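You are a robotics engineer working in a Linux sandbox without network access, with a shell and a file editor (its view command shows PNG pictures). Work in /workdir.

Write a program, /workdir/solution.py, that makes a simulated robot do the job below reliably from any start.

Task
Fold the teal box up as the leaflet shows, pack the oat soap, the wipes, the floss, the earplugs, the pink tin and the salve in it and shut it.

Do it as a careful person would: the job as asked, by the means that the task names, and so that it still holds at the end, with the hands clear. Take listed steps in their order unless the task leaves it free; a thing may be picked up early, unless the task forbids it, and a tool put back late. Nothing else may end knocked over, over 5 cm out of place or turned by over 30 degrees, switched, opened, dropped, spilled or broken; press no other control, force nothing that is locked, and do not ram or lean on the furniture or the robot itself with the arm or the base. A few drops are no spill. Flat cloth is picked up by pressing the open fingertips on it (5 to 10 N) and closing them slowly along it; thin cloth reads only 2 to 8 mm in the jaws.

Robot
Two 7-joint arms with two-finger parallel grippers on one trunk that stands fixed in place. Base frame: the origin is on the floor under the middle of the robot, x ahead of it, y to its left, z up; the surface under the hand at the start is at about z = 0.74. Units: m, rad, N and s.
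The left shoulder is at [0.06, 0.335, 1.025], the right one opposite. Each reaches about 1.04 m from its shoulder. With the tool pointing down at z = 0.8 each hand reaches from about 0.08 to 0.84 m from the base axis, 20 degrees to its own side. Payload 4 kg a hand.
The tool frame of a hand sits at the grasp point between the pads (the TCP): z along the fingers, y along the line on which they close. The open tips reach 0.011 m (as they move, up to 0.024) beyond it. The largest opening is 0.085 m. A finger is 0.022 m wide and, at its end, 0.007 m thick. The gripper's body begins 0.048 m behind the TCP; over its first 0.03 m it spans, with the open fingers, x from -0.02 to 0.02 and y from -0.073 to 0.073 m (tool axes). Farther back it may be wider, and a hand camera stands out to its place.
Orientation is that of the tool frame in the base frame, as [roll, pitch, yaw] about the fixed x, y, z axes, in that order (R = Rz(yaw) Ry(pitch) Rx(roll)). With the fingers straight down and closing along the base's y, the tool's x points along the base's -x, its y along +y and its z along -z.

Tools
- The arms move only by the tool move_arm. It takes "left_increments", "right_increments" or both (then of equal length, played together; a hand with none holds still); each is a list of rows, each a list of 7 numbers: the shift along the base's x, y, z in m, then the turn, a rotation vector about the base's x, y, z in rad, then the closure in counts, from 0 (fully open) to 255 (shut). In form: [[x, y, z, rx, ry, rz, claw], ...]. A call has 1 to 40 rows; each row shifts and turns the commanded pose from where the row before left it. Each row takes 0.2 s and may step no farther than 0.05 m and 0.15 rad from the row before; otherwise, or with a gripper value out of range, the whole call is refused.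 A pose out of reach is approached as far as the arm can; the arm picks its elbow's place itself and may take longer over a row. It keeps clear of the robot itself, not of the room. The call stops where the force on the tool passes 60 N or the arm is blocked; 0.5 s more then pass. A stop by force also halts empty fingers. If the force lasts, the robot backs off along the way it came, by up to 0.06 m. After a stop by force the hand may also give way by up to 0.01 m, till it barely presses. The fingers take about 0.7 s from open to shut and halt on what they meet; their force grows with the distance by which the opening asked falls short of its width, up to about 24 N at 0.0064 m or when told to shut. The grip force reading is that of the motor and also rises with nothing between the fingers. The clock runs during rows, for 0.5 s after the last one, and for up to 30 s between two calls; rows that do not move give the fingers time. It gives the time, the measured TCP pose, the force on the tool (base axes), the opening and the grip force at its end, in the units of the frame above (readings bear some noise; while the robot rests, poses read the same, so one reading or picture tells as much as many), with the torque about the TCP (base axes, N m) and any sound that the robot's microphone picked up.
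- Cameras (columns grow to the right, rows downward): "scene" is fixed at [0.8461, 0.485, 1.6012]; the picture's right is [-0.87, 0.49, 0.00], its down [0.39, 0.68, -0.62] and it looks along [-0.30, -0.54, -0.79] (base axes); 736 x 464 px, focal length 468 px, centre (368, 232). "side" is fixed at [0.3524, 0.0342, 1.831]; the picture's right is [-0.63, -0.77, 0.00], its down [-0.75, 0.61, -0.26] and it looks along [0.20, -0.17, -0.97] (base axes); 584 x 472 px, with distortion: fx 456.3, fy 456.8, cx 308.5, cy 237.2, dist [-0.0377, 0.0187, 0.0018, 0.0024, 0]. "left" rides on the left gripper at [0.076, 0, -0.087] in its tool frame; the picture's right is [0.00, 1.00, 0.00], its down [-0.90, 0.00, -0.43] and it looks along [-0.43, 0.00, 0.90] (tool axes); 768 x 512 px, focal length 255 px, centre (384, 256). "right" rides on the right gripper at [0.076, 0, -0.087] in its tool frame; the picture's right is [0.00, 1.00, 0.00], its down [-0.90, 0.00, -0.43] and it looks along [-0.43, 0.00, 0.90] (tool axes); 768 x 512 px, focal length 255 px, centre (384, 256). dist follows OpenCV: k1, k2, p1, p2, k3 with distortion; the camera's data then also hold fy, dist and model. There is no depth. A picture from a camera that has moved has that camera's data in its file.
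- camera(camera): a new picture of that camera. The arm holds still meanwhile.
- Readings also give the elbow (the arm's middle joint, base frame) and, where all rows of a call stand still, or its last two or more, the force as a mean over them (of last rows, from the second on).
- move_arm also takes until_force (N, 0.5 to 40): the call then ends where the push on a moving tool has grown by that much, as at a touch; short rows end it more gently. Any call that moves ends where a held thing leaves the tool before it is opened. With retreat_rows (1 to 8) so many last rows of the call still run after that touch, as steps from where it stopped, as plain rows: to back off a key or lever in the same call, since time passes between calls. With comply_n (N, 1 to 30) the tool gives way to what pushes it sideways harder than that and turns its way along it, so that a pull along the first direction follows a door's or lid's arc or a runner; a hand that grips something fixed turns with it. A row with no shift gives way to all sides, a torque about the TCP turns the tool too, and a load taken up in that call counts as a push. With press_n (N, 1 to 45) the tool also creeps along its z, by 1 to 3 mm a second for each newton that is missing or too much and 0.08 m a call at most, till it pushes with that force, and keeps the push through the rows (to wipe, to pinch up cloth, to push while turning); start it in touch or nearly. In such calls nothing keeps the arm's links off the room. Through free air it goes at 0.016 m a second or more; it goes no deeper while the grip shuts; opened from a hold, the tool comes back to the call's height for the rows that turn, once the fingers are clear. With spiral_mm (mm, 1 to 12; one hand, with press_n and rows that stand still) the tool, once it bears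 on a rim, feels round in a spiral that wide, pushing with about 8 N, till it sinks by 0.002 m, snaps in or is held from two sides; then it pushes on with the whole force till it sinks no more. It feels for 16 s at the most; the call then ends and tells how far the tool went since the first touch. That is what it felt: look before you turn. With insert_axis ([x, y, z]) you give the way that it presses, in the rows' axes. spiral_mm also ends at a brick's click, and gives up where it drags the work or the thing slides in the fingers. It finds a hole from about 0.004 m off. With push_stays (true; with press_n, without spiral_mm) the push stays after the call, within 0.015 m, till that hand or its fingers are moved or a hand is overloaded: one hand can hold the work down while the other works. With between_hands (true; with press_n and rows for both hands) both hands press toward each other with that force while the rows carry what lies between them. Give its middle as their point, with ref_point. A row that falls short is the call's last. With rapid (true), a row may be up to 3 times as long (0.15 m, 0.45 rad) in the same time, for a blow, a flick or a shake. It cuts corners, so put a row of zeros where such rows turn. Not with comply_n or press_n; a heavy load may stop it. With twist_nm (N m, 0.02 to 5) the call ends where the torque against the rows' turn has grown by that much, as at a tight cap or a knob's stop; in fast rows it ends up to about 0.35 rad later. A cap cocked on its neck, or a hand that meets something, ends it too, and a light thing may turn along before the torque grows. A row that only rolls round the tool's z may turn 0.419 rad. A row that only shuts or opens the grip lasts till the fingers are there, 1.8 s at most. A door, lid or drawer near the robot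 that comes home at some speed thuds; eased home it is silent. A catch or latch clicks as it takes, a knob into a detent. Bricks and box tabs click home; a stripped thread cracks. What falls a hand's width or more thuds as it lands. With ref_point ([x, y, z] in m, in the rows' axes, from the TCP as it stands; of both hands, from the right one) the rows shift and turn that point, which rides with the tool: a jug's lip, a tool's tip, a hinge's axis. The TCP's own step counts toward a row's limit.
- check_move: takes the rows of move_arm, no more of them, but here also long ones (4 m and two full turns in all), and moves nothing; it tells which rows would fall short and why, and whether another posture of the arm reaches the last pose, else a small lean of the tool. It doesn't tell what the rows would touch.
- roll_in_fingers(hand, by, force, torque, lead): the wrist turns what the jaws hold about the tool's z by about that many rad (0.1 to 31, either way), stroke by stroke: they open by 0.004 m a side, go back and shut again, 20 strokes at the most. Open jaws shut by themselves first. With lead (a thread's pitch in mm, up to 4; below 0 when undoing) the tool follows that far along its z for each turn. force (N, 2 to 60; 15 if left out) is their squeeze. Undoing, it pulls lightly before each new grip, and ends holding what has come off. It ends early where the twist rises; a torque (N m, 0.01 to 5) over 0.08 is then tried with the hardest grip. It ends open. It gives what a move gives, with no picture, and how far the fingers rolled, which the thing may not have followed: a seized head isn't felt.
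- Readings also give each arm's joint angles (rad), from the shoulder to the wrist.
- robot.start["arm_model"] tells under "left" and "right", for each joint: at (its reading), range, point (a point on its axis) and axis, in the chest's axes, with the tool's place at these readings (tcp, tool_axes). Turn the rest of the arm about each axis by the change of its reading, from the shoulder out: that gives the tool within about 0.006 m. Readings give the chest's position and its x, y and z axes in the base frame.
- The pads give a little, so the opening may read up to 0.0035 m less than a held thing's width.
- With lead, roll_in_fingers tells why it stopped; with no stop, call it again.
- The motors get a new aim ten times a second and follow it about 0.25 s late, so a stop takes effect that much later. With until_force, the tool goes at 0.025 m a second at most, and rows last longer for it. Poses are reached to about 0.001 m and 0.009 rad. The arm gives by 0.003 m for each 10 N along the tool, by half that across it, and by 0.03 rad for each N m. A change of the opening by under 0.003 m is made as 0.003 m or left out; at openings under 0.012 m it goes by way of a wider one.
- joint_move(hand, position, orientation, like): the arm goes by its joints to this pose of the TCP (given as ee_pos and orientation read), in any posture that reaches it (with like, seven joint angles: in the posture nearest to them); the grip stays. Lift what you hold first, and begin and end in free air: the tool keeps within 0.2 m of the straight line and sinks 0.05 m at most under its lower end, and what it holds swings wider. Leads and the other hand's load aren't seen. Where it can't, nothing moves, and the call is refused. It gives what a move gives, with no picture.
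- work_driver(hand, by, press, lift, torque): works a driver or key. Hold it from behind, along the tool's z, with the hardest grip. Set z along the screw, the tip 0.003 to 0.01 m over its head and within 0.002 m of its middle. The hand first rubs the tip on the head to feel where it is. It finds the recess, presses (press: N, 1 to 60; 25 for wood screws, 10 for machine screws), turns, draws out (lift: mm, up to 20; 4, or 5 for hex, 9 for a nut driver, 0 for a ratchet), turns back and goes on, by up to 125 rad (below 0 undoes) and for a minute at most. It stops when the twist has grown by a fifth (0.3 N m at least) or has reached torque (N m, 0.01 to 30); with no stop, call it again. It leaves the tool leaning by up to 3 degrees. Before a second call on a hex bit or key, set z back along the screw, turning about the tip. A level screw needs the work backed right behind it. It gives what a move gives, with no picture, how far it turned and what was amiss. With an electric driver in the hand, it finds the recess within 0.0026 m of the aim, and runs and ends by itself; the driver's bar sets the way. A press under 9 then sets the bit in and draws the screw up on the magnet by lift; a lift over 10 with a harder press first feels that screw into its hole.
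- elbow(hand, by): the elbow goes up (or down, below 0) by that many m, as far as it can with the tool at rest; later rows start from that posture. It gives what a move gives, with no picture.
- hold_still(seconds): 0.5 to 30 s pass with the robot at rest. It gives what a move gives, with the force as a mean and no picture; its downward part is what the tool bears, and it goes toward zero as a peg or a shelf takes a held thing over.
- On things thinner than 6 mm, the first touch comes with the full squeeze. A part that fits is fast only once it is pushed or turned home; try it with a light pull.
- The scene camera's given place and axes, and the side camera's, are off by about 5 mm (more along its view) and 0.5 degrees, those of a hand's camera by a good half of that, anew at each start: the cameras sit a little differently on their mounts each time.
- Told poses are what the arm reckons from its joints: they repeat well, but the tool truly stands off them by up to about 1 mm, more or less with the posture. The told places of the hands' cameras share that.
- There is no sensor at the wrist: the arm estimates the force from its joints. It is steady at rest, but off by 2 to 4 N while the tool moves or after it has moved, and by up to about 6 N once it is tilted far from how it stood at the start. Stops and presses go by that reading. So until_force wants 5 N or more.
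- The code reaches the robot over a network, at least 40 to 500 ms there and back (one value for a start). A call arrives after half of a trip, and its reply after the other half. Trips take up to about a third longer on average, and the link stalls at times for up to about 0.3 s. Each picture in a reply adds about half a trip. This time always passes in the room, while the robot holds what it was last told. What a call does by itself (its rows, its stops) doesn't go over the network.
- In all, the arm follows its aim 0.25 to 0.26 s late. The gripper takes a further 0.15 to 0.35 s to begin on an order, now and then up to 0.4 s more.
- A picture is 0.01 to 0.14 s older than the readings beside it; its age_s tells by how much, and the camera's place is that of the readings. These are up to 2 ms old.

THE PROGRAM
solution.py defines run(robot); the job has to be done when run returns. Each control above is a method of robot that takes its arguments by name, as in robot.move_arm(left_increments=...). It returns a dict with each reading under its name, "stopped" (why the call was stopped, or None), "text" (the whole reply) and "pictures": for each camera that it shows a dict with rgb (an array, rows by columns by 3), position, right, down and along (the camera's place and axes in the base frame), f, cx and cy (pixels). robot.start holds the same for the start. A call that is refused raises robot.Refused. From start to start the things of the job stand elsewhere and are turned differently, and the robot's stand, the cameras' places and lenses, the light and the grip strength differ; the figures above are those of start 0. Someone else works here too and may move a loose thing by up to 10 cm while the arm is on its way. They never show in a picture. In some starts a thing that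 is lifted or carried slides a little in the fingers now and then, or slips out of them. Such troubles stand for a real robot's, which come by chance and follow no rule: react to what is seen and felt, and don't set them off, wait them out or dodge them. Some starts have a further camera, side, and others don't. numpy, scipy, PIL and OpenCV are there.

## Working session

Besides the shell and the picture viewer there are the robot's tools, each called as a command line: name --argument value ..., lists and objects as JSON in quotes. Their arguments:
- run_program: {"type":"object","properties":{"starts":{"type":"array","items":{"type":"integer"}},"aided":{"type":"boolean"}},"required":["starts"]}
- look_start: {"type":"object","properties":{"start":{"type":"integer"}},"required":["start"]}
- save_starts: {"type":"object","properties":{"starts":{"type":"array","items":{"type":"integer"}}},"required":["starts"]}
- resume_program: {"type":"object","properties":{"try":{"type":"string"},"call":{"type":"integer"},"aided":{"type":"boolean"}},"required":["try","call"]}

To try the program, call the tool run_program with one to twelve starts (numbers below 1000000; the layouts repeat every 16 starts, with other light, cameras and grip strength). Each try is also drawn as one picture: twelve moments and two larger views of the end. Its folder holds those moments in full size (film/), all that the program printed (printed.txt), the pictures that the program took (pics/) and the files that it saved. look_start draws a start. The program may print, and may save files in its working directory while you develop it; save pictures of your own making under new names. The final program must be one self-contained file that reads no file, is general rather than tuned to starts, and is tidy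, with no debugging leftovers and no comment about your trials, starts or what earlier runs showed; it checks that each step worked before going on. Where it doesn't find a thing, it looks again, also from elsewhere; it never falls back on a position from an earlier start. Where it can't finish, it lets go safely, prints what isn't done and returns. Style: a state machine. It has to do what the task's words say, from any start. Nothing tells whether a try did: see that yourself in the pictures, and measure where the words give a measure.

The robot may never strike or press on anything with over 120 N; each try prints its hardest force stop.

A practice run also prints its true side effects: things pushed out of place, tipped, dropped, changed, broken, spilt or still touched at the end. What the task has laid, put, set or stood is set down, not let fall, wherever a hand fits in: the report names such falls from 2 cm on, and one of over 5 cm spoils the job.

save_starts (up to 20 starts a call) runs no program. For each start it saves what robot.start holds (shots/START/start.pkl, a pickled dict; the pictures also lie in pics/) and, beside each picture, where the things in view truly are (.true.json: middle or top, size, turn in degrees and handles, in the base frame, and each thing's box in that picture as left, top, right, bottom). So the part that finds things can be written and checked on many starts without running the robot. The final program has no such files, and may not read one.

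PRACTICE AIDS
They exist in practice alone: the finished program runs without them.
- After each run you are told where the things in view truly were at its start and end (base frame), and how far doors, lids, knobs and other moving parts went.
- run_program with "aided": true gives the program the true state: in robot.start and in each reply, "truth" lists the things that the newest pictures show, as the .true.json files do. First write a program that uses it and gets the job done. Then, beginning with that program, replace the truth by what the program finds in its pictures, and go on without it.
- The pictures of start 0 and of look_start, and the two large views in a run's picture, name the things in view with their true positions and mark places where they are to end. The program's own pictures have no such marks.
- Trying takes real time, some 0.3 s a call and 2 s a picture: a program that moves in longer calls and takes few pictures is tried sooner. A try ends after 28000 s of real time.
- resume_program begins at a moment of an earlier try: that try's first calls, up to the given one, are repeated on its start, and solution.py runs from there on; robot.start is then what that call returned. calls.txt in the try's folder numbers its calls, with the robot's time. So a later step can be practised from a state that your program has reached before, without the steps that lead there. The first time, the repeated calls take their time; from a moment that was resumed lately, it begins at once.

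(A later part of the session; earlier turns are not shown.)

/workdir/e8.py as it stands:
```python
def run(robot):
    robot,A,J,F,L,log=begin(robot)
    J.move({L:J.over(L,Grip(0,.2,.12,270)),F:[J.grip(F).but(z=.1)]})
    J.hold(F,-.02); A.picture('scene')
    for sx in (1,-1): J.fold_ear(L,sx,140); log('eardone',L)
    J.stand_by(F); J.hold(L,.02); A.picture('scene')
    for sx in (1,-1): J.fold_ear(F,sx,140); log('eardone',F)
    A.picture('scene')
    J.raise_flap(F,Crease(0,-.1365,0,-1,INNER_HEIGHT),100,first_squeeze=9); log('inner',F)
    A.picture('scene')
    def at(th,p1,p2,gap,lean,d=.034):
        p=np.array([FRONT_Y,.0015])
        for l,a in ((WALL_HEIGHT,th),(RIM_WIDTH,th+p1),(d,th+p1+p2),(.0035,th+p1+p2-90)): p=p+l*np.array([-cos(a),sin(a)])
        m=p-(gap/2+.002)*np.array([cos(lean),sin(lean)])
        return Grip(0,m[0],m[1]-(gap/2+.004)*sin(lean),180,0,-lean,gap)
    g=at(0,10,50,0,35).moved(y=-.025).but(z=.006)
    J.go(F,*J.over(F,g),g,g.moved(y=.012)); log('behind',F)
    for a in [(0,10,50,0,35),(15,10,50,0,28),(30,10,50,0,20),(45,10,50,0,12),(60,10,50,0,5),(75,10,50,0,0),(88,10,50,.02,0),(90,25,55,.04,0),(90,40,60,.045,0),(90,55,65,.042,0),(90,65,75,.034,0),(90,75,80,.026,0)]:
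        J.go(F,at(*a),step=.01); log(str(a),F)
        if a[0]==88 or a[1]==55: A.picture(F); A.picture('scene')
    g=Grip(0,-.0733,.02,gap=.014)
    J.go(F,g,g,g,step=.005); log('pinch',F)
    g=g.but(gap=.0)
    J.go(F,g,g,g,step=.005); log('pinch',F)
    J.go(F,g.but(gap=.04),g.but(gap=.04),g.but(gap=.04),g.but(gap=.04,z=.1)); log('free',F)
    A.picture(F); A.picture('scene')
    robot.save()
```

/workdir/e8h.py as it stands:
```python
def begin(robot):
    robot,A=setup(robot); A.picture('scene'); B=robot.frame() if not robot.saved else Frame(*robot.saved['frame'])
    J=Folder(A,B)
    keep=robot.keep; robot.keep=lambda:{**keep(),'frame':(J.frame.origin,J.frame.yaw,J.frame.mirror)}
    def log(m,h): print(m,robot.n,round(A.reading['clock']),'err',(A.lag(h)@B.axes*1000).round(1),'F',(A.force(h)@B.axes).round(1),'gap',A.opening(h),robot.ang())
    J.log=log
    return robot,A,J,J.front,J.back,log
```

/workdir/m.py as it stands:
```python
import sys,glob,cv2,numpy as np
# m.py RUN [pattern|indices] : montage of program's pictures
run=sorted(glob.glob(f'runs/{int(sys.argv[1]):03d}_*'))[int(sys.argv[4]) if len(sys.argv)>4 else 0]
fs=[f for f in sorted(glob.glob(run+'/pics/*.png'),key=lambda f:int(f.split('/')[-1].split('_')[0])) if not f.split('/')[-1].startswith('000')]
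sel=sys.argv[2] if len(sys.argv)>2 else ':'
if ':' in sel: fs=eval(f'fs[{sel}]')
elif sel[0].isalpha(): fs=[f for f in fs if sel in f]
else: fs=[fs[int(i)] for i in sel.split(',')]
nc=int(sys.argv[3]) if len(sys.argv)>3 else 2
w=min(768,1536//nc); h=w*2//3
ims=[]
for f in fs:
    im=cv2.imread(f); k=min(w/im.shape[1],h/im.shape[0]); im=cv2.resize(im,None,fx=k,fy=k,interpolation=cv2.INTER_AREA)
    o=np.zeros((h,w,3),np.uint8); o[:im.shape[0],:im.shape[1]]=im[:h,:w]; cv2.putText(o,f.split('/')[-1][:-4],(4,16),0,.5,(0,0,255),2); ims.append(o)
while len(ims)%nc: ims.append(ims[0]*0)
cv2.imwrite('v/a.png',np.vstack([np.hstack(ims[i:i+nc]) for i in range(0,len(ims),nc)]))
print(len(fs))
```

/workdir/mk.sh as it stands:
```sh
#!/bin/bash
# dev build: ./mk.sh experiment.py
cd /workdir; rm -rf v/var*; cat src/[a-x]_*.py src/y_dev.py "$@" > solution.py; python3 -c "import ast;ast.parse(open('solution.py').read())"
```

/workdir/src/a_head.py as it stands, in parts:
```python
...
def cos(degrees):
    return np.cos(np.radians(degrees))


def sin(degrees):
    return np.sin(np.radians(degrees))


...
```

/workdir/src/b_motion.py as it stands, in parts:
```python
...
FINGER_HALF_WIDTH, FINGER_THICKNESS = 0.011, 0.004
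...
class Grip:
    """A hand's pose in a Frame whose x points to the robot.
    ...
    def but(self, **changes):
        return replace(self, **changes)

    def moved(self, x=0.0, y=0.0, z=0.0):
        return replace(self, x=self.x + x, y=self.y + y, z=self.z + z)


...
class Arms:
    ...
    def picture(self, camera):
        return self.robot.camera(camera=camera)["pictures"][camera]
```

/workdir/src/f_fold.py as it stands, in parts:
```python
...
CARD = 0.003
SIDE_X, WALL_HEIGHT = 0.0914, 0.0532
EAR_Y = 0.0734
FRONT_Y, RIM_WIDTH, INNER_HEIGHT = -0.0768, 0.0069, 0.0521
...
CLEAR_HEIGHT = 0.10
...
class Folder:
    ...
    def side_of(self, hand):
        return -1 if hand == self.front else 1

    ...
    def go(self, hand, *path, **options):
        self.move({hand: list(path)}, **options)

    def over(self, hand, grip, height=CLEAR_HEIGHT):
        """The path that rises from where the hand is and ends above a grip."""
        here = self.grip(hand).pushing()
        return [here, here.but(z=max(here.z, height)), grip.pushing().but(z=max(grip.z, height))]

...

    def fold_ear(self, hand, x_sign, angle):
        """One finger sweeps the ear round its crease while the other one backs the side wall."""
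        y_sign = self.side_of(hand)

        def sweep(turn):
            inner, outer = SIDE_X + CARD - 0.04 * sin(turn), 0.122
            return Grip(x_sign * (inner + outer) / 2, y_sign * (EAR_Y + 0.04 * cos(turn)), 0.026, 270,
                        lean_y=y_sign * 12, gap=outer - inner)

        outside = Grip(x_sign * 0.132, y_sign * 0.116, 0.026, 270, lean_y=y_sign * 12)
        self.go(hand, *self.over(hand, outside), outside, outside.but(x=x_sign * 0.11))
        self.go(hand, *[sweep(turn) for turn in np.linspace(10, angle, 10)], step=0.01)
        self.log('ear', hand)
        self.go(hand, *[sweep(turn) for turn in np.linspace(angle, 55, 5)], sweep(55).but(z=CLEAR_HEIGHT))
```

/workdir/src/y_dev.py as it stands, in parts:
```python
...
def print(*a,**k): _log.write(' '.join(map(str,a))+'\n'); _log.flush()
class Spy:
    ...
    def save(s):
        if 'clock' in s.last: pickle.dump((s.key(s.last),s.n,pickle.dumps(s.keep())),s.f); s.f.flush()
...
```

```bash
cd /workdir; ./ll | sed 's/\[0.58.*-17[0-9].0 0//'
```

```text
== runs/020_start13
resumed /workdir/runs/019_start13/states.pkl 21 0.0011999999999999095
F 22 58 err [ 1.4 -1.2 -2. ] F [ 1.6  2.6 33.7] gap 0.0  ls=70 rbe=8 rs=78
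L 22 58 err [-0.1  0.1  0.7] F [1.  1.3 0.3] gap 0.0  ls=70 rbe=8 rs=78
[0.398, 0.4519, 1.243] [0.2859, -0.153, 1.3322] [-0.328, 1.035, -0.689, 1.63, 0.087, 0.515, -0.171]
F 23 60 err [ 1.4 -1.2 -2. ] F [ 1.5  2.7 33.7] gap 0.0  ls=70 rbe=26 rs=93
L10 23 60 err [ 0.2 -0.6  0.1] F [ 1.2  1.1 -0.7] gap 0.0348  ls=70 rbe=26 rs=93
[0.398, 0.4519, 1.243] [0.2891, -0.15, 1.329]
F 24 62 err [ 1.4 -1.2 -2. ] F [ 1.4  2.6 33.6] gap 0.0  ls=70 rbe=34 rs=93
L24 24 62 err [0.8 0.6 0.2] F [3.4 1.8 0. ] gap 0.0449  ls=70 rbe=34 rs=93
[0.398, 0.4519, 1.243] [0.291, -0.148, 1.3259]
F 25 64 err [ 1.3 -1.6 -1.1] F [ 1.5  2.  34.3] gap 0.0 [0.58, 0.1, 0.743] -176.0 1 bw=-4 ls=70 rbe=34 rs=98
L39 25 64 err [2.1 4.4 0.3] F [8.2 8.3 2. ] gap 0.0536 [0.58, 0.1, 0.743] -176.0 1 bw=-4 ls=70 rbe=34 rs=98
[0.398, 0.4519, 1.243] [0.291, -0.1449, 1.324]
F 26 65 err [ 0.6 -3.3 -0.4] F [ 1.4  0.5 34.5] gap 0.0 [0.581, 0.101, 0.744] -176.0 2 bw=-6 fw=2 ls=70 rbe=35 rs=102
L53 26 65 err [ 1.1  7.8 -0.7] F [ 7.8 13.4  2.4] gap 0.0609 [0.581, 0.101, 0.744] -176.0 2 bw=-6 fw=2 ls=70 rbe=35 rs=102
[0.3972, 0.4531, 1.2439] [0.294, -0.1421, 1.3199]
F 27 67 err [-1.6 -7.1 -1.2] F [ 0.7 -3.2 32.4] gap 0.0 [0.583, 0.106, 0.743] -175.0 1 bw=-3 fw=2 ls=70 rbe=36 rs=97
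L68 27 67 err [ 1.8  4.3 -0.6] F [6.4 8.4 1.8] gap 0.068 [0.583, 0.106, 0.743] -175.0 1 bw=-3 fw=2 ls=70 rbe=36 rs=97
[0.397, 0.453, 1.2451] [0.294, -0.1361, 1.3161]
F 28 68 err [-1.4 -7.  -1.6] F [ 0.5 -3.3 32.2] gap 0.0  ls=70 rbe=29 rs=93
L82 28 68 err [-1.3 -0.2  2.7] F [0.9 2.  1.9] gap 0.0712  ls=70 rbe=29 rs=93
[0.397, 0.453, 1.2451] [0.293, -0.1278, 1.3109]
F 29 71 err [-1.4 -6.9 -1.6] F [ 0.5 -3.3 32.1] gap 0.0  ls=70 rbe=16 rs=71
L97 29 71 err [ 0.1  0.6 -0.4] F [ 0.2 -0.  -0.4] gap 0.078  ls=70 rbe=16 rs=71
[0.397, 0.453, 1.2451] [0.292, -0.122, 1.308]
F 30 73 err [-1.4 -6.9 -1.6] F [ 0.7 -3.2 32.1] gap 0.0  ls=70 rbe=16 rs=71
L111 30 73 err [0.3 0.6 0.1] F [-0.   1.3 -0.7] gap 0.0648  ls=70 rbe=16 rs=71
[0.397, 0.453, 1.2451] [0.2891, -0.1171, 1.3058]
F 31 74 err [-1.3 -6.8 -1.6] F [ 0.8 -3.  32.2] gap 0.0  ls=70 rbe=16 rs=71
L126 31 74 err [-0.   0.6 -0.3] F [0.3 1.5 0.2] gap 0.0609  ls=70 rbe=16 rs=71
[0.397, 0.453, 1.2451] [0.286, -0.113, 1.3048]
F 32 76 err [-1.3 -6.7 -1.6] F [ 0.6 -2.9 32.2] gap 0.0  ls=70 rbe=16 rs=71
L140 32 76 err [0.1 1.1 0.1] F [ 0.3  1.7 -0.7] gap 0.0541  ls=70 rbe=16 rs=71
[0.397, 0.453, 1.2451] [0.2819, -0.1102, 1.3061]
```

```bash
cd /workdir
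python3 - <<'E'
s=open('src/f_fold.py').read()
a=s.index('    def fold_ear(')
s=s[:a]+'''    def fold_ear(self, hand, x_sign, angle):
        """Sweeps an ear round its crease with the fingertips, low down so that the side wall keeps its slope."""
        y_sign = self.side_of(hand)

        def sweep(turn):
            x = SIDE_X + 0.006 - 0.044 * sin(turn) + (FINGER_HALF_WIDTH + CARD / 2) * cos(turn)
            y = EAR_Y + 0.044 * cos(turn) + (FINGER_THICKNESS + CARD / 2) * sin(turn)
            return Grip(x_sign * x, y_sign * y, 0.022, lean_y=y_sign * 25)

        outside = sweep(0).but(x=x_sign * 0.137)
        self.go(hand, *self.over(hand, outside), outside)
        for turn in np.linspace(0, angle, 10):
            self.go(hand, sweep(turn)); self.log(f'ear{turn:.0f}', hand)
        self.go(hand, *[sweep(turn) for turn in np.linspace(angle, 55, 5)], sweep(55).but(z=CLEAR_HEIGHT))


'''
open('src/f_fold.py','w').write(s)
s=open('e8.py').read()
s=s.replace("Grip(0,.2,.12,270)","Grip(0,.2,.12)")
s=s.replace("def run(robot):\n    robot,A,J,F,L,log=begin(robot)\n","def body(robot,A,J,F,L,log):\n")
open('e8.py','w').write(s)
s=open('e8h.py').read()
s=s.replace("    return robot,A,J,J.front,J.back,log\n","""    return robot,A,J,J.front,J.back,log
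def run(robot):
    a=begin(robot)
    try: body(*a)
    except Trouble as e: print('TROUBLE',e); a[-1]('F',a[3]); a[-1]('L',a[4])
    a[0].save()
""")
open('e8h.py','w').write(s)
E
./mk.sh e8h.py e8.py; python3 mock.py|tail -2; rm -rf v/var*
```

```text
free 83 98 err [0. 0. 0.] F [0. 0. 0.] gap 0.04 [0.581, 0.1, 0.741] -177 0 
```

resume_program --try "runs/018_start13" --call 15 --aided true

```text
start 13: the program ran to its end; ended at 178 s after 85 calls; force stops 0; side effects: order box is still touched; picture: runs/021_start13/film.png
truly, at the start (base frame, m): teal box middle [0.581, 0.1, 0.741], turned -177.0 degrees; oat soap middle [0.484, 0.487, 0.75], turned 178.0 degrees; teal box inside top [0.581, 0.098, 0.743], turned -177.0 degrees; wipes middle [0.79, 0.367, 0.749], turned -132.0 degrees; floss middle [0.663, 0.41, 0.748], turned 49.0 degrees; earplugs middle [0.589, -0.312, 0.75], turned 154.0 degrees; pink tin middle [0.458, -0.235, 0.749], turned -106.0 degrees; salve middle [0.703, -0.246, 0.749], turned -96.0 degrees; teal box right lid wing middle [0.486, -0.111, 0.741], turned to 0.0 degrees (shut 90.0, open 0.0); teal box lid middle [0.593, -0.101, 0.741], turned to 0.0 degrees (shut 90.0, open 0.0); teal box lid flap middle [0.599, -0.195, 0.741], turned to 0.0 degrees (shut 90.0, open 0.0); teal box right back ear middle [0.469, -0.01, 0.741], turned to 0.0 degrees (shut 90.0, open 0.0); teal box back wall middle [0.587, -0.003, 0.741], turned to -0.0 degrees (shut 90.0, open 0.0); teal box left lid wing middle [0.7, -0.098, 0.741], turned to 0.0 degrees (shut 90.0, open 0.0); teal box inner wall middle [0.571, 0.262, 0.741], turned to -0.0 degrees (shut 90.0, open 0.0); teal box wall top middle [0.573, 0.233,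 0.741], turned to -0.0 degrees (shut 90.0, open 0.0)
truly, at the end (base frame, m): teal box middle [0.58, 0.1, 0.741], turned -176.0 degrees; oat soap middle [0.484, 0.487, 0.75], turned 178.0 degrees; teal box inside top [0.58, 0.098, 0.743], turned -176.0 degrees; wipes middle [0.79, 0.367, 0.749], turned -132.0 degrees; floss middle [0.663, 0.41, 0.748], turned 49.0 degrees; earplugs middle [0.589, -0.312, 0.75], turned 154.0 degrees; pink tin middle [0.458, -0.235, 0.749], turned -106.0 degrees; salve middle [0.703, -0.246, 0.749], turned -96.0 degrees; teal box back wall middle [0.587, -0.003, 0.741], turned to 0.2 degrees (shut 90.0, open 0.0); teal box right back ear middle [0.511, 0.014, 0.777], turned to 76.2 degrees (shut 90.0, open 0.0); teal box left back ear middle [0.661, 0.023, 0.777], turned to 73.0 degrees (shut 90.0, open 0.0); teal box right side middle [0.478, 0.093, 0.766], turned to 68.3 degrees (shut 90.0, open 0.0); teal box left side middle [0.681, 0.107, 0.766], turned to 67.9 degrees (shut 90.0, open 0.0); teal box left front ear middle [0.649, 0.186, 0.777], turned to 73.6 degrees (shut 90.0, open 0.0); teal box right front ear middle [0.499, 0.176, 0.776], turned to 72.6 degrees (shut 90.0, open 0.0); teal box front wall middle [0.572, 0.203, 0.742], turned to 0.5 degrees (shut 90.0, open 0.0)
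truly, parts that move: teal box right lid wing turns from 90 (shut) to 0 (open) degrees: 0 at the start, 0 to 0 on the way, 0 at the end; teal box lid turns from 90 (shut) to 0 (open) degrees: 0 at the start, -0.2 to 0 on the way, -0.1 at the end; teal box lid flap turns from 90 (shut) to 0 (open) degrees: 0 at the start, 0 to 0 on the way, 0 at the end; teal box right back ear turns from 90 (shut) to 0 (open) degrees: 0 at the start, -0.2 to 142.4 on the way, 76.2 at the end; teal box back wall turns from 90 (shut) to 0 (open) degrees: -0 at the start, -0 to 0.2 on the way, 0.2 at the end; teal box left lid wing turns from 90 (shut) to 0 (open) degrees: 0 at the start, 0 to 0 on the way, -0 at the end; teal box inner wall turns from 90 (shut) to 0 (open) degrees: -0 at the start, -0 to 81.3 on the way, 39.8 at the end; teal box wall top turns from 90 (shut) to 0 (open) degrees: -0 at the start, -0 to 15.3 on the way, 1.6 at the end
```

```bash
cd /workdir; ./ll | sed 's/\[0.58.*-17[0-9].0 0//; s/  */ /g' | awk 'NR<15 || !/^ear[0-9]/ || /^ear140/'; python3 m.py 21 -6: 3
```

```text
== runs/021_start13
resumed /workdir/runs/018_start13/states.pkl 15 0.0008000000000001617
hold 19 52 err [ 1.6 -0.9 -1.8] F [ 1.3 2.7 33.4] gap 0.0 ls=70 rs=71
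ear0 22 58 err [-0.5 0.4 0.3] F [ 1.1 0.8 -0.4] gap 0.0 ls=70 rbe=9 rs=73
ear16 23 59 err [ 0.1 -0. 0.5] F [ 1.7 0.4 -0.1] gap 0.0 ls=70 rbe=13 rs=83
ear31 24 60 err [ 0. -0.3 0.3] F [0.7 2.3 0.7] gap 0.0 ls=70 rbe=31 rs=84
ear47 25 61 err [-0.4 -0.2 0.3] F [0.9 2. 0.8] gap 0.0 ls=70 rbe=50 rs=84
ear62 26 62 err [-0.8 0.1 0.8] F [ 1.5 1.9 -0.2] gap 0.0 ls=70 rbe=68 rs=83
ear78 27 63 err [-0.2 -0.3 0.1] F [1. 2.4 0. ] gap 0.0 ls=70 rbe=84 rs=82
ear93 28 64 err [-0.6 -0.2 0.5] F [0.6 1.9 0.9] gap 0.0 ls=70 rbe=101 rs=80
ear109 29 66 err [-0.8 -0.8 0.5] F [0.3 2.3 0.7] gap 0.0 ls=70 rbe=116 rs=77
ear124 30 67 err [-0.4 -0.4 0.3] F [0.5 1.2 1. ] gap 0.0 ls=70 rbe=131 rs=73
ear140 31 68 err [-0.7 0. 0.3] F [ 0.3 0.6 -0.3] gap 0.0 ls=70 rbe=142 rs=68
eardone 32 71 err [ 0.2 -0. -0. ] F [ 0.7 -0.1 -0.2] gap 0.0 ls=70 rbe=76 rs=68
ear140 43 85 err [ 0.5 -0.2 0.1] F [2. 0.8 0.2] gap 0.0 lbe=141 ls=65 rs=68
eardone 44 87 err [ 0.6 0.3 -0.4] F [ 0.5 -0. -0.8] gap 0.0 lbe=73 ls=65 rs=68
hold 47 96 err [ 0.7 0.6 -1.8] F [ 0.5 1. 35.5] gap 0.0 lbe=73 ls=65 rbe=76 rs=68
ear140 59 112 err [ 1.5 -0.3 -0.5] F [ 1.2 -1.6 -0.1] gap 0.0 lbe=73 ls=65 rbe=76 rfe=140 rs=70
eardone 60 114 err [ 1.7 -0.6 -0. ] F [4.1 0.8 0.4] gap 0.0 lbe=73 ls=65 rbe=76 rfe=73 rs=68
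ear140 71 128 err [ 1.5 -0.4 -0.2] F [ 4.2 0.6 -0.4] gap 0.0 lbe=73 lfe=143 ls=68 rbe=76 rs=68
eardone 72 130 err [ 1.6 -1.3 -0. ] F [ 1.8 1.4 -1. ] gap 0.0 lbe=73 lfe=74 ls=68 rbe=76 rfe=73 rs=68
arc40 75 139 err [ 2.6 -1.7 -3. ] F [ 0. -14.4 3.7] gap 0.0 iw=19 lbe=73 ls=68 rbe=76 rs=68 wt=15
arc 76 142 err [ 4.3 -3. -7.9] F [ 1.5 -4. 0.7] gap 0.0 fw=5 iw=81 lbe=73 lfe=74 rbe=76 rfe=73 wt=14
inner 77 143 err [ 1.2 -0.6 -0.6] F [ 2.2 0.8 -1.2] gap 0.0 iw=40 lbe=73 lfe=74 ls=68 rbe=76 rs=68 wt=2
behind 79 149 err [ 1.1 -1. -0.7] F [ 2.1 0.7 -0.2] gap 0.0 iw=40 lbe=73 ls=68 rbe=76 rs=68 wt=2
(0, 10, 50, 0, 35) 80 151 err [ 0.9 -0.8 -0.8] F [ 3.1 0. -2.5] gap 0.0 fw=8 iw=48 lbe=73 ls=68 rbe=76 rs=68 wt=5
(15, 10, 50, 0, 28) 81 152 err [ 0.4 -1.3 -0.7] F [ 1.7 -1.7 -2.6] gap 0.0 fw=11 iw=61 lbe=73 ls=68 rbe=76 rs=68 wt=8
(30, 10, 50, 0, 20) 82 154 err [ 1.3 -0.9 -1.2] F [ 1.9 -3.4 -1.3] gap 0.0 fw=15 iw=71 lbe=73 ls=68 rbe=76 rs=68 wt=11
(45, 10, 50, 0, 12) 83 155 err [ 0.8 -0.7 -0.6] F [2.1 0.4 0.1] gap 0.0 iw=40 lbe=73 lfe=74 rbe=76 rs=68 wt=2
(60, 10, 50, 0, 5) 84 157 err [ 0.7 -0.2 -0.1] F [ 1.8 -0.1 -1.2] gap 0.0 iw=40 lbe=73 lfe=74 ls=68 rbe=76 rfe=73 rs=68
(75, 10, 50, 0, 0) 85 159 err [ 1.6 -0.6 -0.8] F [ 1.3 -1.3 -0.5] gap 0.0 lbe=73 lfe=74 ls=68 rbe=76 rfe=73 rs=68
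(88, 10, 50, 0.02, 0) 86 160 err [ 1.2 -0.1 -0. ] F [ 3.9 -0.8 0.4] gap 0.0201 lbe=73 lfe=74 ls=68 rbe=76 rfe=73 rs=68
(90, 25, 55, 0.04, 0) 89 163 err [ 1.3 -0.2 -0.7] F [ 3.1 -0.1 -0.2] gap 0.0399 lbe=73 lfe=74 ls=68 rbe=76 rfe=73 rs=68
(90, 40, 60, 0.045, 0) 90 164 err [ 1.2 0. -0.8] F [0.9 0.1 1.2] gap 0.0449 lbe=73 lfe=74 rbe=76 rfe=73 rs=68 wt=2
(90, 55, 65, 0.042, 0) 91 166 err [ 1.1 -0.7 -0.4] F [-0.3 -1. 0.2] gap 0.042 iw=40 lbe=73 lfe=74 rbe=76 rfe=73 wt=2
(90, 65, 75, 0.034, 0) 94 169 err [ 1. -0.2 -0.5] F [0.5 0.1 1.7] gap 0.034 iw=40 lbe=73 lfe=74 rbe=76 rfe=73 wt=2
(90, 75, 80, 0.026, 0) 95 171 err [ 1.2 -0.5 -0.2] F [0.6 1.1 1.2] gap 0.026 iw=40 lbe=73 lfe=74 rbe=76 rfe=73 wt=2
pinch 96 172 err [ 1.1 -0.6 -0.5] F [1. 0.4 1. ] gap 0.0139 iw=40 lbe=73 lfe=74 rbe=76 rfe=73 wt=2
pinch 97 174 err [ 1.5 -0.4 -0.6] F [1.3 0. 0.4] gap 0.0 iw=40 lbe=73 lfe=74 rbe=76 rfe=73 wt=2
free 98 176 err [ 1.6 -0.2 -0.5] F [ 2. -0.6 -2.2] gap 0.0399 lbe=73 lfe=74 ls=68 rbe=76 rfe=73 rs=68
6
```

View /workdir/v/a.png

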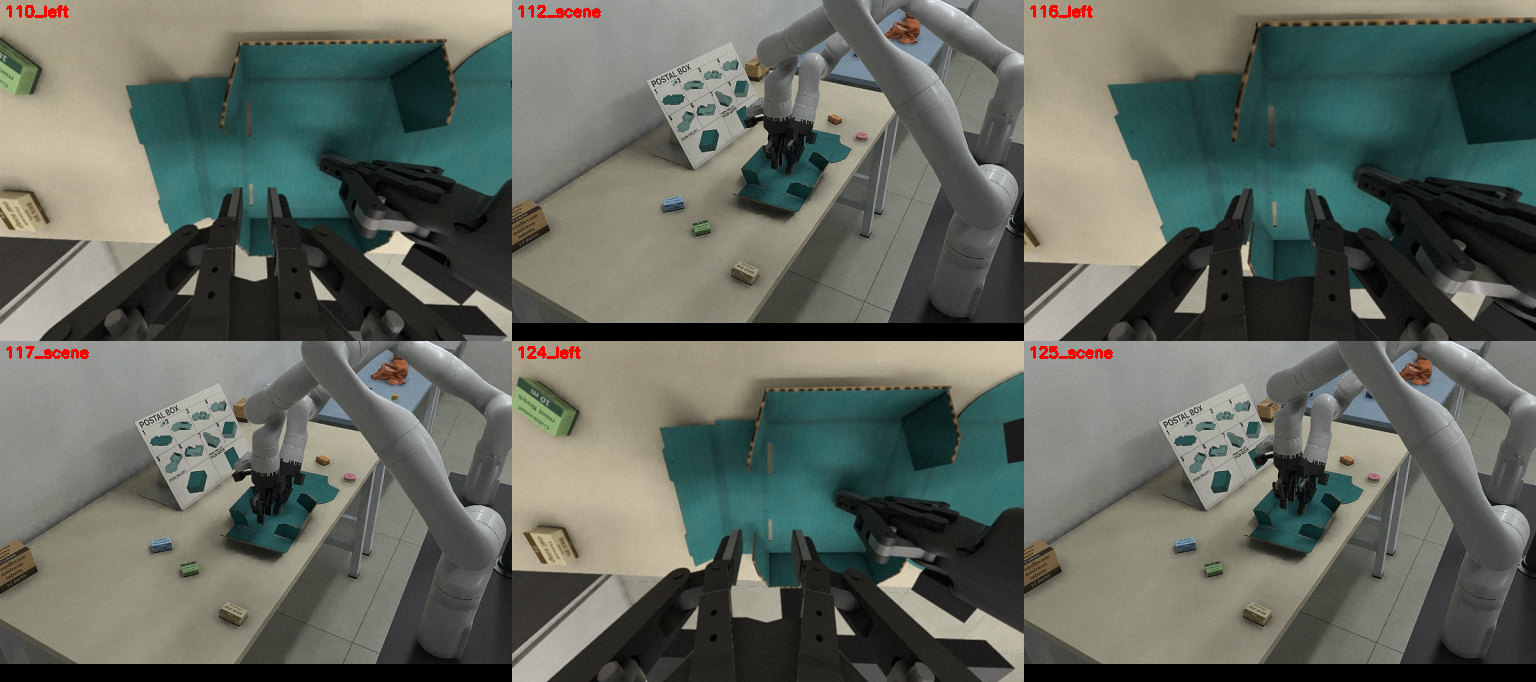

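```bash
cd /workdir; python3 - <<'E'
s=open('src/f_fold.py').read()
s=s.replace('''        self.go(hand, *self.over(hand, outside), outside)
        for turn in np.linspace(0, angle, 10):
            self.go(hand, sweep(turn)); self.log(f'ear{turn:.0f}', hand)
''','''        self.go(hand, *self.over(hand, outside), outside, outside)
        self.go(hand, *[sweep(turn) for turn in np.linspace(0, angle, 13)])
        self.log('ear', hand)
''')
open('src/f_fold.py','w').write(s)
E
cat > e10.py <<'E'
def chain(th,p1,p2,d,off):
    p=np.array([FRONT_Y,.0015])
    for l,a in ((WALL_HEIGHT,th),(RIM_WIDTH,th+p1),(d,th+p1+p2),(off,th+p1+p2-90)): p=p+l*np.array([-cos(a),sin(a)])
    return p
def body(robot,A,J,F,L,log):
    def nar(th,lean,p1=8,p2=57):
        p=chain(th,p1,p2,.018,.0015)
        return Grip(0,p[0]-.011*cos(lean),max(p[1]-.022*sin(lean),.002),270,0,-lean)
    g=nar(0,30).moved(y=-.03)
    J.go(F,*J.over(F,g.moved(y=-.02)),g.moved(y=-.02,z=.03),g); log('behind',F)
    for a in [(0,30),(15,30),(30,30),(45,25),(60,20),(75,15),(92,10)]:
        J.go(F,nar(*a),step=.01); log(str(a),F)
    A.picture('scene')
    J.go(F,nar(75,15),nar(60,20),nar(45,25).moved(y=-.01),nar(45,25).moved(y=-.03)); log('released',F)
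    def at(th,p1,p2,gap,lean,d=.034):
        p=chain(th,p1,p2,d,.0035)
        m=p-(gap/2+.002)*np.array([cos(lean),sin(lean)])
        return Grip(0,m[0],m[1]-(gap/2+.004)*sin(lean),180,0,-lean,gap)
    g=at(45,3,42,0,25).moved(y=-.025)
    J.go(F,g,g); log('behind',F); A.picture('scene')
    for a in [(45,3,42,0,25),(60,6,50,0,15),(75,9,60,0,5),(85,12,68,.02,0),(90,25,70,.04,0),(90,40,72,.045,0),(90,55,75,.042,0),(90,65,80,.034,0),(90,75,85,.026,0)]:
        J.go(F,at(*a),step=.01); log(str(a),F)
        if a[1] in (25,65): A.picture(F); A.picture('scene')
    g=Grip(0,-.0733,.02,gap=.014)
    J.go(F,g,g,g,step=.005); log('pinch',F)
    g=g.but(gap=.0)
    J.go(F,g,g,g,step=.005); log('pinch',F)
    J.go(F,g.but(gap=.04),g.but(gap=.04),g.but(gap=.04),g.but(gap=.04,z=.1)); log('free',F)
    A.picture(F); A.picture('scene')
E
./mk.sh e8h.py e10.py; sed -i 's/cat $d\/log.txt/sed "s\/  *\/ \/g" $d\/log.txt/' ll
```

```text
(no output)
```

resume_program --try "runs/021_start13" --call 77 --aided true

```text
start 13: the program ran to its end; ended at 189 s after 29 calls; force stops 0; side effects: order box is still touched; order box inner is still touched; picture: runs/022_start13/film.png
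truly, at the start (base frame, m): teal box middle [0.581, 0.1, 0.741], turned -177.0 degrees; oat soap middle [0.484, 0.487, 0.75], turned 178.0 degrees; teal box inside top [0.581, 0.098, 0.743], turned -177.0 degrees; wipes middle [0.79, 0.367, 0.749], turned -132.0 degrees; floss middle [0.663, 0.41, 0.748], turned 49.0 degrees; earplugs middle [0.589, -0.312, 0.75], turned 154.0 degrees; pink tin middle [0.458, -0.235, 0.749], turned -106.0 degrees; salve middle [0.703, -0.246, 0.749], turned -96.0 degrees; teal box right lid wing middle [0.486, -0.111, 0.741], turned to 0.0 degrees (shut 90.0, open 0.0); teal box lid middle [0.593, -0.101, 0.741], turned to 0.0 degrees (shut 90.0, open 0.0); teal box lid flap middle [0.599, -0.195, 0.741], turned to 0.0 degrees (shut 90.0, open 0.0); teal box right back ear middle [0.469, -0.01, 0.741], turned to 0.0 degrees (shut 90.0, open 0.0); teal box back wall middle [0.587, -0.003, 0.741], turned to -0.0 degrees (shut 90.0, open 0.0); teal box left lid wing middle [0.7, -0.098, 0.741], turned to 0.0 degrees (shut 90.0, open 0.0); teal box inner wall middle [0.571, 0.262, 0.741], turned to -0.0 degrees (shut 90.0, open 0.0); teal box wall top middle [0.573, 0.233, 0.741], turned to -0.0 degrees (shut 90.0, open 0.0)
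truly, at the end (base frame, m): teal box middle [0.58, 0.099, 0.741], turned -176.0 degrees; oat soap middle [0.484, 0.487, 0.75], turned 178.0 degrees; teal box inside top [0.58, 0.098, 0.743], turned -176.0 degrees; wipes middle [0.79, 0.367, 0.749], turned -132.0 degrees; floss middle [0.663, 0.41, 0.748], turned 49.0 degrees; earplugs middle [0.589, -0.312, 0.75], turned 154.0 degrees; pink tin middle [0.458, -0.235, 0.749], turned -106.0 degrees; salve middle [0.703, -0.246, 0.749], turned -96.0 degrees; teal box inner wall middle [0.573, 0.199, 0.818], turned to 45.3 degrees (shut 90.0, open 0.0); teal box back wall middle [0.587, -0.004, 0.742], turned to 0.0 degrees (shut 90.0, open 0.0); teal box wall top middle [0.573, 0.205, 0.79], turned to 3.5 degrees (shut 90.0, open 0.0); teal box right back ear middle [0.512, 0.014, 0.776], turned to 76.2 degrees (shut 90.0, open 0.0); teal box left back ear middle [0.66, 0.023, 0.776], turned to 73.0 degrees (shut 90.0, open 0.0); teal box front wall middle [0.574, 0.19, 0.764], turned to 58.8 degrees (shut 90.0, open 0.0); teal box left side middle [0.68, 0.106, 0.767], turned to 70.3 degrees (shut 90.0, open 0.0); teal box right side middle [0.48, 0.093, 0.767], turned to 70.4 degrees (shut 90.0, open 0.0)
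truly, parts that move: teal box right lid wing turns from 90 (shut) to 0 (open) degrees: 0 at the start, 0 to 0 on the way, 0 at the end; teal box lid turns from 90 (shut) to 0 (open) degrees: 0 at the start, -0.2 to 0 on the way, -0.1 at the end; teal box lid flap turns from 90 (shut) to 0 (open) degrees: 0 at the start, 0 to 0 on the way, 0 at the end; teal box right back ear turns from 90 (shut) to 0 (open) degrees: 0 at the start, -0.2 to 142.4 on the way, 76.2 at the end; teal box back wall turns from 90 (shut) to 0 (open) degrees: -0 at the start, -0 to 0.2 on the way, 0 at the end; teal box left lid wing turns from 90 (shut) to 0 (open) degrees: 0 at the start, 0 to 0 on the way, -0 at the end; teal box inner wall turns from 90 (shut) to 0 (open) degrees: -0 at the start, -0 to 81.3 on the way, 45.3 at the end; teal box wall top turns from 90 (shut) to 0 (open) degrees: -0 at the start, -0 to 15.3 on the way, 3.5 at the end
```

```bash
cd /workdir; ./ll | sed 's/\[0.58.*-17[0-9].0 0//; s/[lr]be=7. //g'; python3 m.py 22 -6: 3
```

```text
== runs/022_start13
resumed /workdir/runs/021_start13/states.pkl 77 0.0010999999999999482
behind 79 147 err [ 1. -0.7 -0.7] F [ 3.4 0.5 -0.8] gap 0.0  iw=40 ls=68 rs=68 wt=2
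(0, 30) 80 148 err [ 1.3 -0.4 -0.6] F [ 2. -2.4 -1.4] gap 0.0  fw=4 iw=49 ls=68 rs=68 wt=5
(15, 30) 81 149 err [ 1.7 -1.7 -1.9] F [ 1.6 -1.5 -3.7] gap 0.0  fw=15 iw=49 ls=68 rs=68 wt=6
(30, 30) 82 151 err [ 1.5 -1.4 -0.8] F [ 3.4 -1.6 -3.3] gap 0.0  fw=29 iw=53 lfe=74 rs=68 wt=7
(45, 25) 83 152 err [ 1.4 -1.8 -0.9] F [ 1.8 -3.4 -1.2] gap 0.0  fw=43 iw=55 lfe=74 rfe=73 wt=8
(60, 20) 84 153 err [ 1.4 -1.9 -0.3] F [ 4.3 -2.1 -0.4] gap 0.0  fw=57 iw=58 lfe=74 rfe=74 wt=8
(75, 15) 85 154 err [ 1.5 -0.9 0.1] F [ 2.8 -3.2 1.5] gap 0.0  fw=72 iw=59 lfe=81 rfe=81 wt=8
(92, 10) 86 156 err [ 1.1 -1.4 1. ] F [ 1.8 -3.3 3.8] gap 0.0  fw=89 iw=58 lfe=100 rfe=100 wt=8
released 88 158 err [ 1.4 -0.8 -0.4] F [ 2.8 -0.3 -0.5] gap 0.0  fw=44 iw=40 ls=66 rs=66 wt=3
behind 89 162 err [ 1.7 -1.6 -0.3] F [ 4.8 1. -1.1] gap 0.0  fw=44 iw=40 ls=66 rs=66 wt=3
(45, 3, 42, 0, 25) 91 164 err [ 1.6 -2.1 -0.5] F [ 2.4 -1.6 0.3] gap 0.0  fw=46 iw=40 ls=66 rs=66 wt=3
(60, 6, 50, 0, 15) 92 166 err [ 0.9 -2.3 -0.1] F [ 0.8 -2.1 -0.9] gap 0.0  fw=62 iw=45 lfe=76 rs=65 wt=4
(75, 9, 60, 0, 5) 93 167 err [ 1.8 -2.4 -0.8] F [ 1.6 -0.7 0.7] gap 0.0  fw=76 iw=56 lfe=83 rfe=83 wt=7
(85, 12, 68, 0.02, 0) 94 169 err [ 0.9 -1.3 1.7] F [ 1.6 -1.6 5. ] gap 0.0201  fw=90 iw=58 lfe=102 rfe=102 wt=8
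(90, 25, 70, 0.04, 0) 95 170 err [0.8 1.8 7.3] F [ 2.9 1.5 12.1] gap 0.0408  fw=98 iw=59 lfe=117 rfe=117 wt=8
(90, 40, 72, 0.045, 0) 98 173 err [-0.6 3.6 9.1] F [ 1.6 4.1 14. ] gap 0.0479  fw=92 iw=66 lfe=111 rfe=111 wt=8
(90, 55, 75, 0.042, 0) 99 175 err [ 0.2 -0.8 1.9] F [ 1.6 -0.1 3.3] gap 0.0464  fw=86 iw=67 lfe=100 rfe=100 wt=9
(90, 65, 80, 0.034, 0) 100 177 err [0.4 1.7 5.8] F [2.7 1.6 9.4] gap 0.0449  fw=86 iw=71 lfe=100 rfe=100 wt=5
(90, 75, 85, 0.026, 0) 103 179 err [ 0.2 3.2 10.9] F [ 7.1 1.4 19.8] gap 0.0449  fw=85 iw=73 lfe=98 rfe=98 wt=5
pinch 104 181 err [-0.3 5. 15.1] F [ 7.2 2.5 23.8] gap 0.0461  fw=84 iw=75 lfe=98 rfe=98 wt=5
pinch 105 187 err [-0.5 3. 13.3] F [ 6.4 0.8 21.6] gap 0.0461  fw=81 iw=79 lfe=97 rfe=96 wt=6
 >> 106 move_arm stopped in row 5 (left hand): the held thing left the tool; the commanded pose is now the measured one
 STOP stopped in row 5 (left hand): the held thing left the tool; the commanded pose is now the measured one
TROUBLE a hand was stopped on its way
F 106 189 err [0. 0. 0.] F [2.1 1.1 0. ] gap 0.0384  fw=59 iw=45 ls=70 rs=70 wt=4
L 106 189 err [-0.3 0.7 -0.2] F [0.7 0.8 3.1] gap 0.0  fw=59 iw=45 ls=70 rs=70 wt=4
6
```

View /workdir/v/a.png

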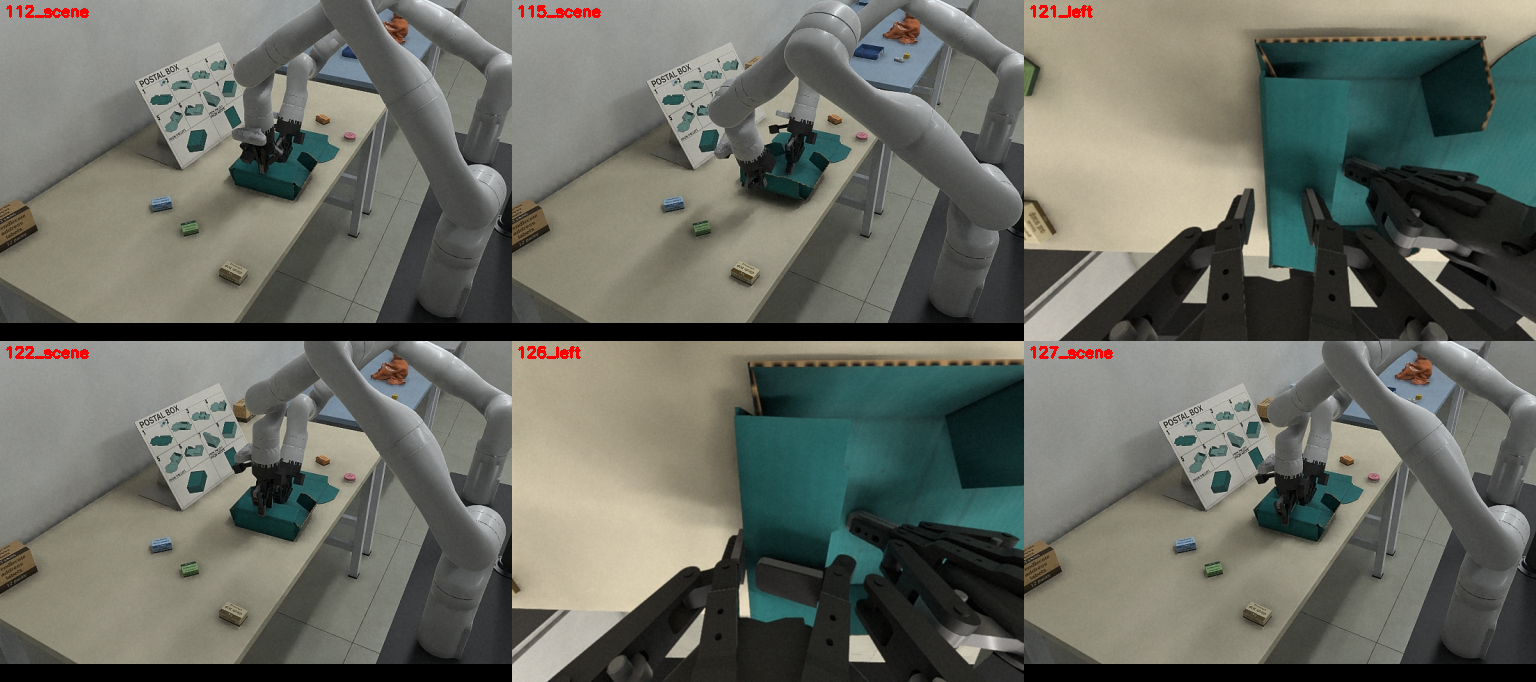

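```bash
cd /workdir
for r in 009 010; do echo $r; sed 's/  */ /g' runs/${r}*/log.txt | cut -c1-170 | head -40; done
```

```text
009
/workdir/runs/009_start13 True True
010
hold 3 11.1 err [ 1.8 -0.3 -3.2] F [ 1.3 -0.1 28.4] [0.581, 0.1, 0.741] -177.0 0 
 >> camera taken
down 5 13.6 err [ 0.2 0.2 -0. ] F [1.5 0.3 3.2] [0.581, 0.1, 0.741] -177.0 0 
in 6 14.9 err [-2.6 -0.7 0.2] F [12.1 -0.4 1.6] [0.581, 0.1, 0.741] -177.0 0 
arc10 7 16.2 err [-2.8 -0.9 0.1] F [11.5 -0.2 -3.1] [0.582, 0.1, 0.741] -177.0 0 rs=10
arc20 8 17.5 err [-2.9 -0.7 -1.5] F [11. -0.4 -3.5] [0.582, 0.1, 0.741] -177.0 0 rs=18
arc58 9 19.4 err [-5.7 -1.2 -3.2] F [ 2.7 0.6 -1.2] [0.582, 0.1, 0.741] -177.0 0 rs=4
free 10 21.2 err [-0.1 0.1 -0.4] F [1.3 0.8 0.8] [0.582, 0.1, 0.741] -177.0 0 rs=5
90 11 23.5 err [-0.5 -0.6 -0.4] F [2.2 1.3 1. ] [0.582, 0.1, 0.741] -177.0 0 rs=5
160 12 25.4 err [-0.4 0.1 -0.3] F [ 3. -0.1 0.2] [0.582, 0.1, 0.741] -177.0 0 rs=5
170 13 26.6 err [-0.5 -0.9 0.1] F [1. 0.6 1.5] [0.582, 0.1, 0.741] -177.0 0 rs=5
180 14 27.7 err [-0.4 0.1 0.6] F [ 0.8 -0.1 1.5] [0.582, 0.1, 0.741] -177.0 0 rs=5
188 15 28.8 err [-0.6 0.6 5.3] F [ 2.8 -1.3 9.8] [0.582, 0.1, 0.741] -177.0 0 rs=5
 >> camera taken
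off 17 32.6 err [-0.8 -0.3 -0.3] F [ 1. -0.4 -1.9] [0.582, 0.1, 0.741] -177.0 0 rs=5
down 18 36.9 err [-0.3 -0.4 -0.7] F [ 2.3 -0.6 2.1] [0.582, 0.1, 0.741] -177.0 0 rs=5
in 19 38.2 err [ 0.2 -0.1 -0.4] F [-9.6 -0.1 2.3] [0.582, 0.1, 0.741] -177.0 0 rs=5
arc10 20 39.5 err [ 1. -0.5 -1.9] F [-6.6 -1.2 -1.6] [0.581, 0.1, 0.741] -176.0 0 ls=8 rs=5
arc20 21 40.8 err [ 0.8 -0.8 -3.5] F [-8.7 -0. -1.3] [0.58, 0.1, 0.741] -176.0 0 ls=17 rs=5
arc58 22 42.7 err [-0. -0.8 -1.7] F [-8.3 0.8 6.5] [0.58, 0.1, 0.741] -176.0 0 ls=56 rs=5
free 23 44.6 err [-0.1 -0.5 -0.1] F [1. 0.8 1.7] [0.58, 0.1, 0.741] -176.0 0 ls=25 rs=5
90 24 46.9 err [-1.3 -0.2 1.5] F [-2.3 1.9 -1. ] [0.58, 0.1, 0.741] -176.0 0 ls=87 rs=5
160 25 48.8 err [-5.4 -0.1 10.4] F [-2.2 1.6 12.9] [0.58, 0.1, 0.741] -176.0 0 lbe=-9 lfe=-9 ls=140 rs=5
170 26 49.9 err [-5.1 0.1 14.2] F [-0.2 -0.1 17.8] [0.58, 0.1, 0.741] -176.0 0 lbe=-23 lfe=-23 ls=146 rs=5
180 27 51.0 err [-5. 0.2 17.4] F [ 1.4 -0.1 22.8] [0.58, 0.1, 0.741] -176.0 0 lbe=-41 lfe=-41 ls=151 rs=5
188 28 52.1 err [-2.7 0.5 16.5] F [ 6.4 -2.6 24.4] [0.58, 0.1, 0.741] -176.0 0 lbe=-77 lfe=-77 ls=161 rs=5
 >> camera taken
off 30 55.2 err [-0.4 0.3 -0. ] F [ 2.6 0.7 -1.3] [0.58, 0.1, 0.741] -176.0 0 lbe=-39 lfe=-39 ls=88 rs=5
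 >> camera taken
 >> camera taken
end 32 55.2 err [ 2.9 -0.2 -3.4] F [ 2.2 1. 28.4] [0.58, 0.1, 0.741] -176.0 0 lbe=-39 lfe=-39 ls=88 rs=5
```

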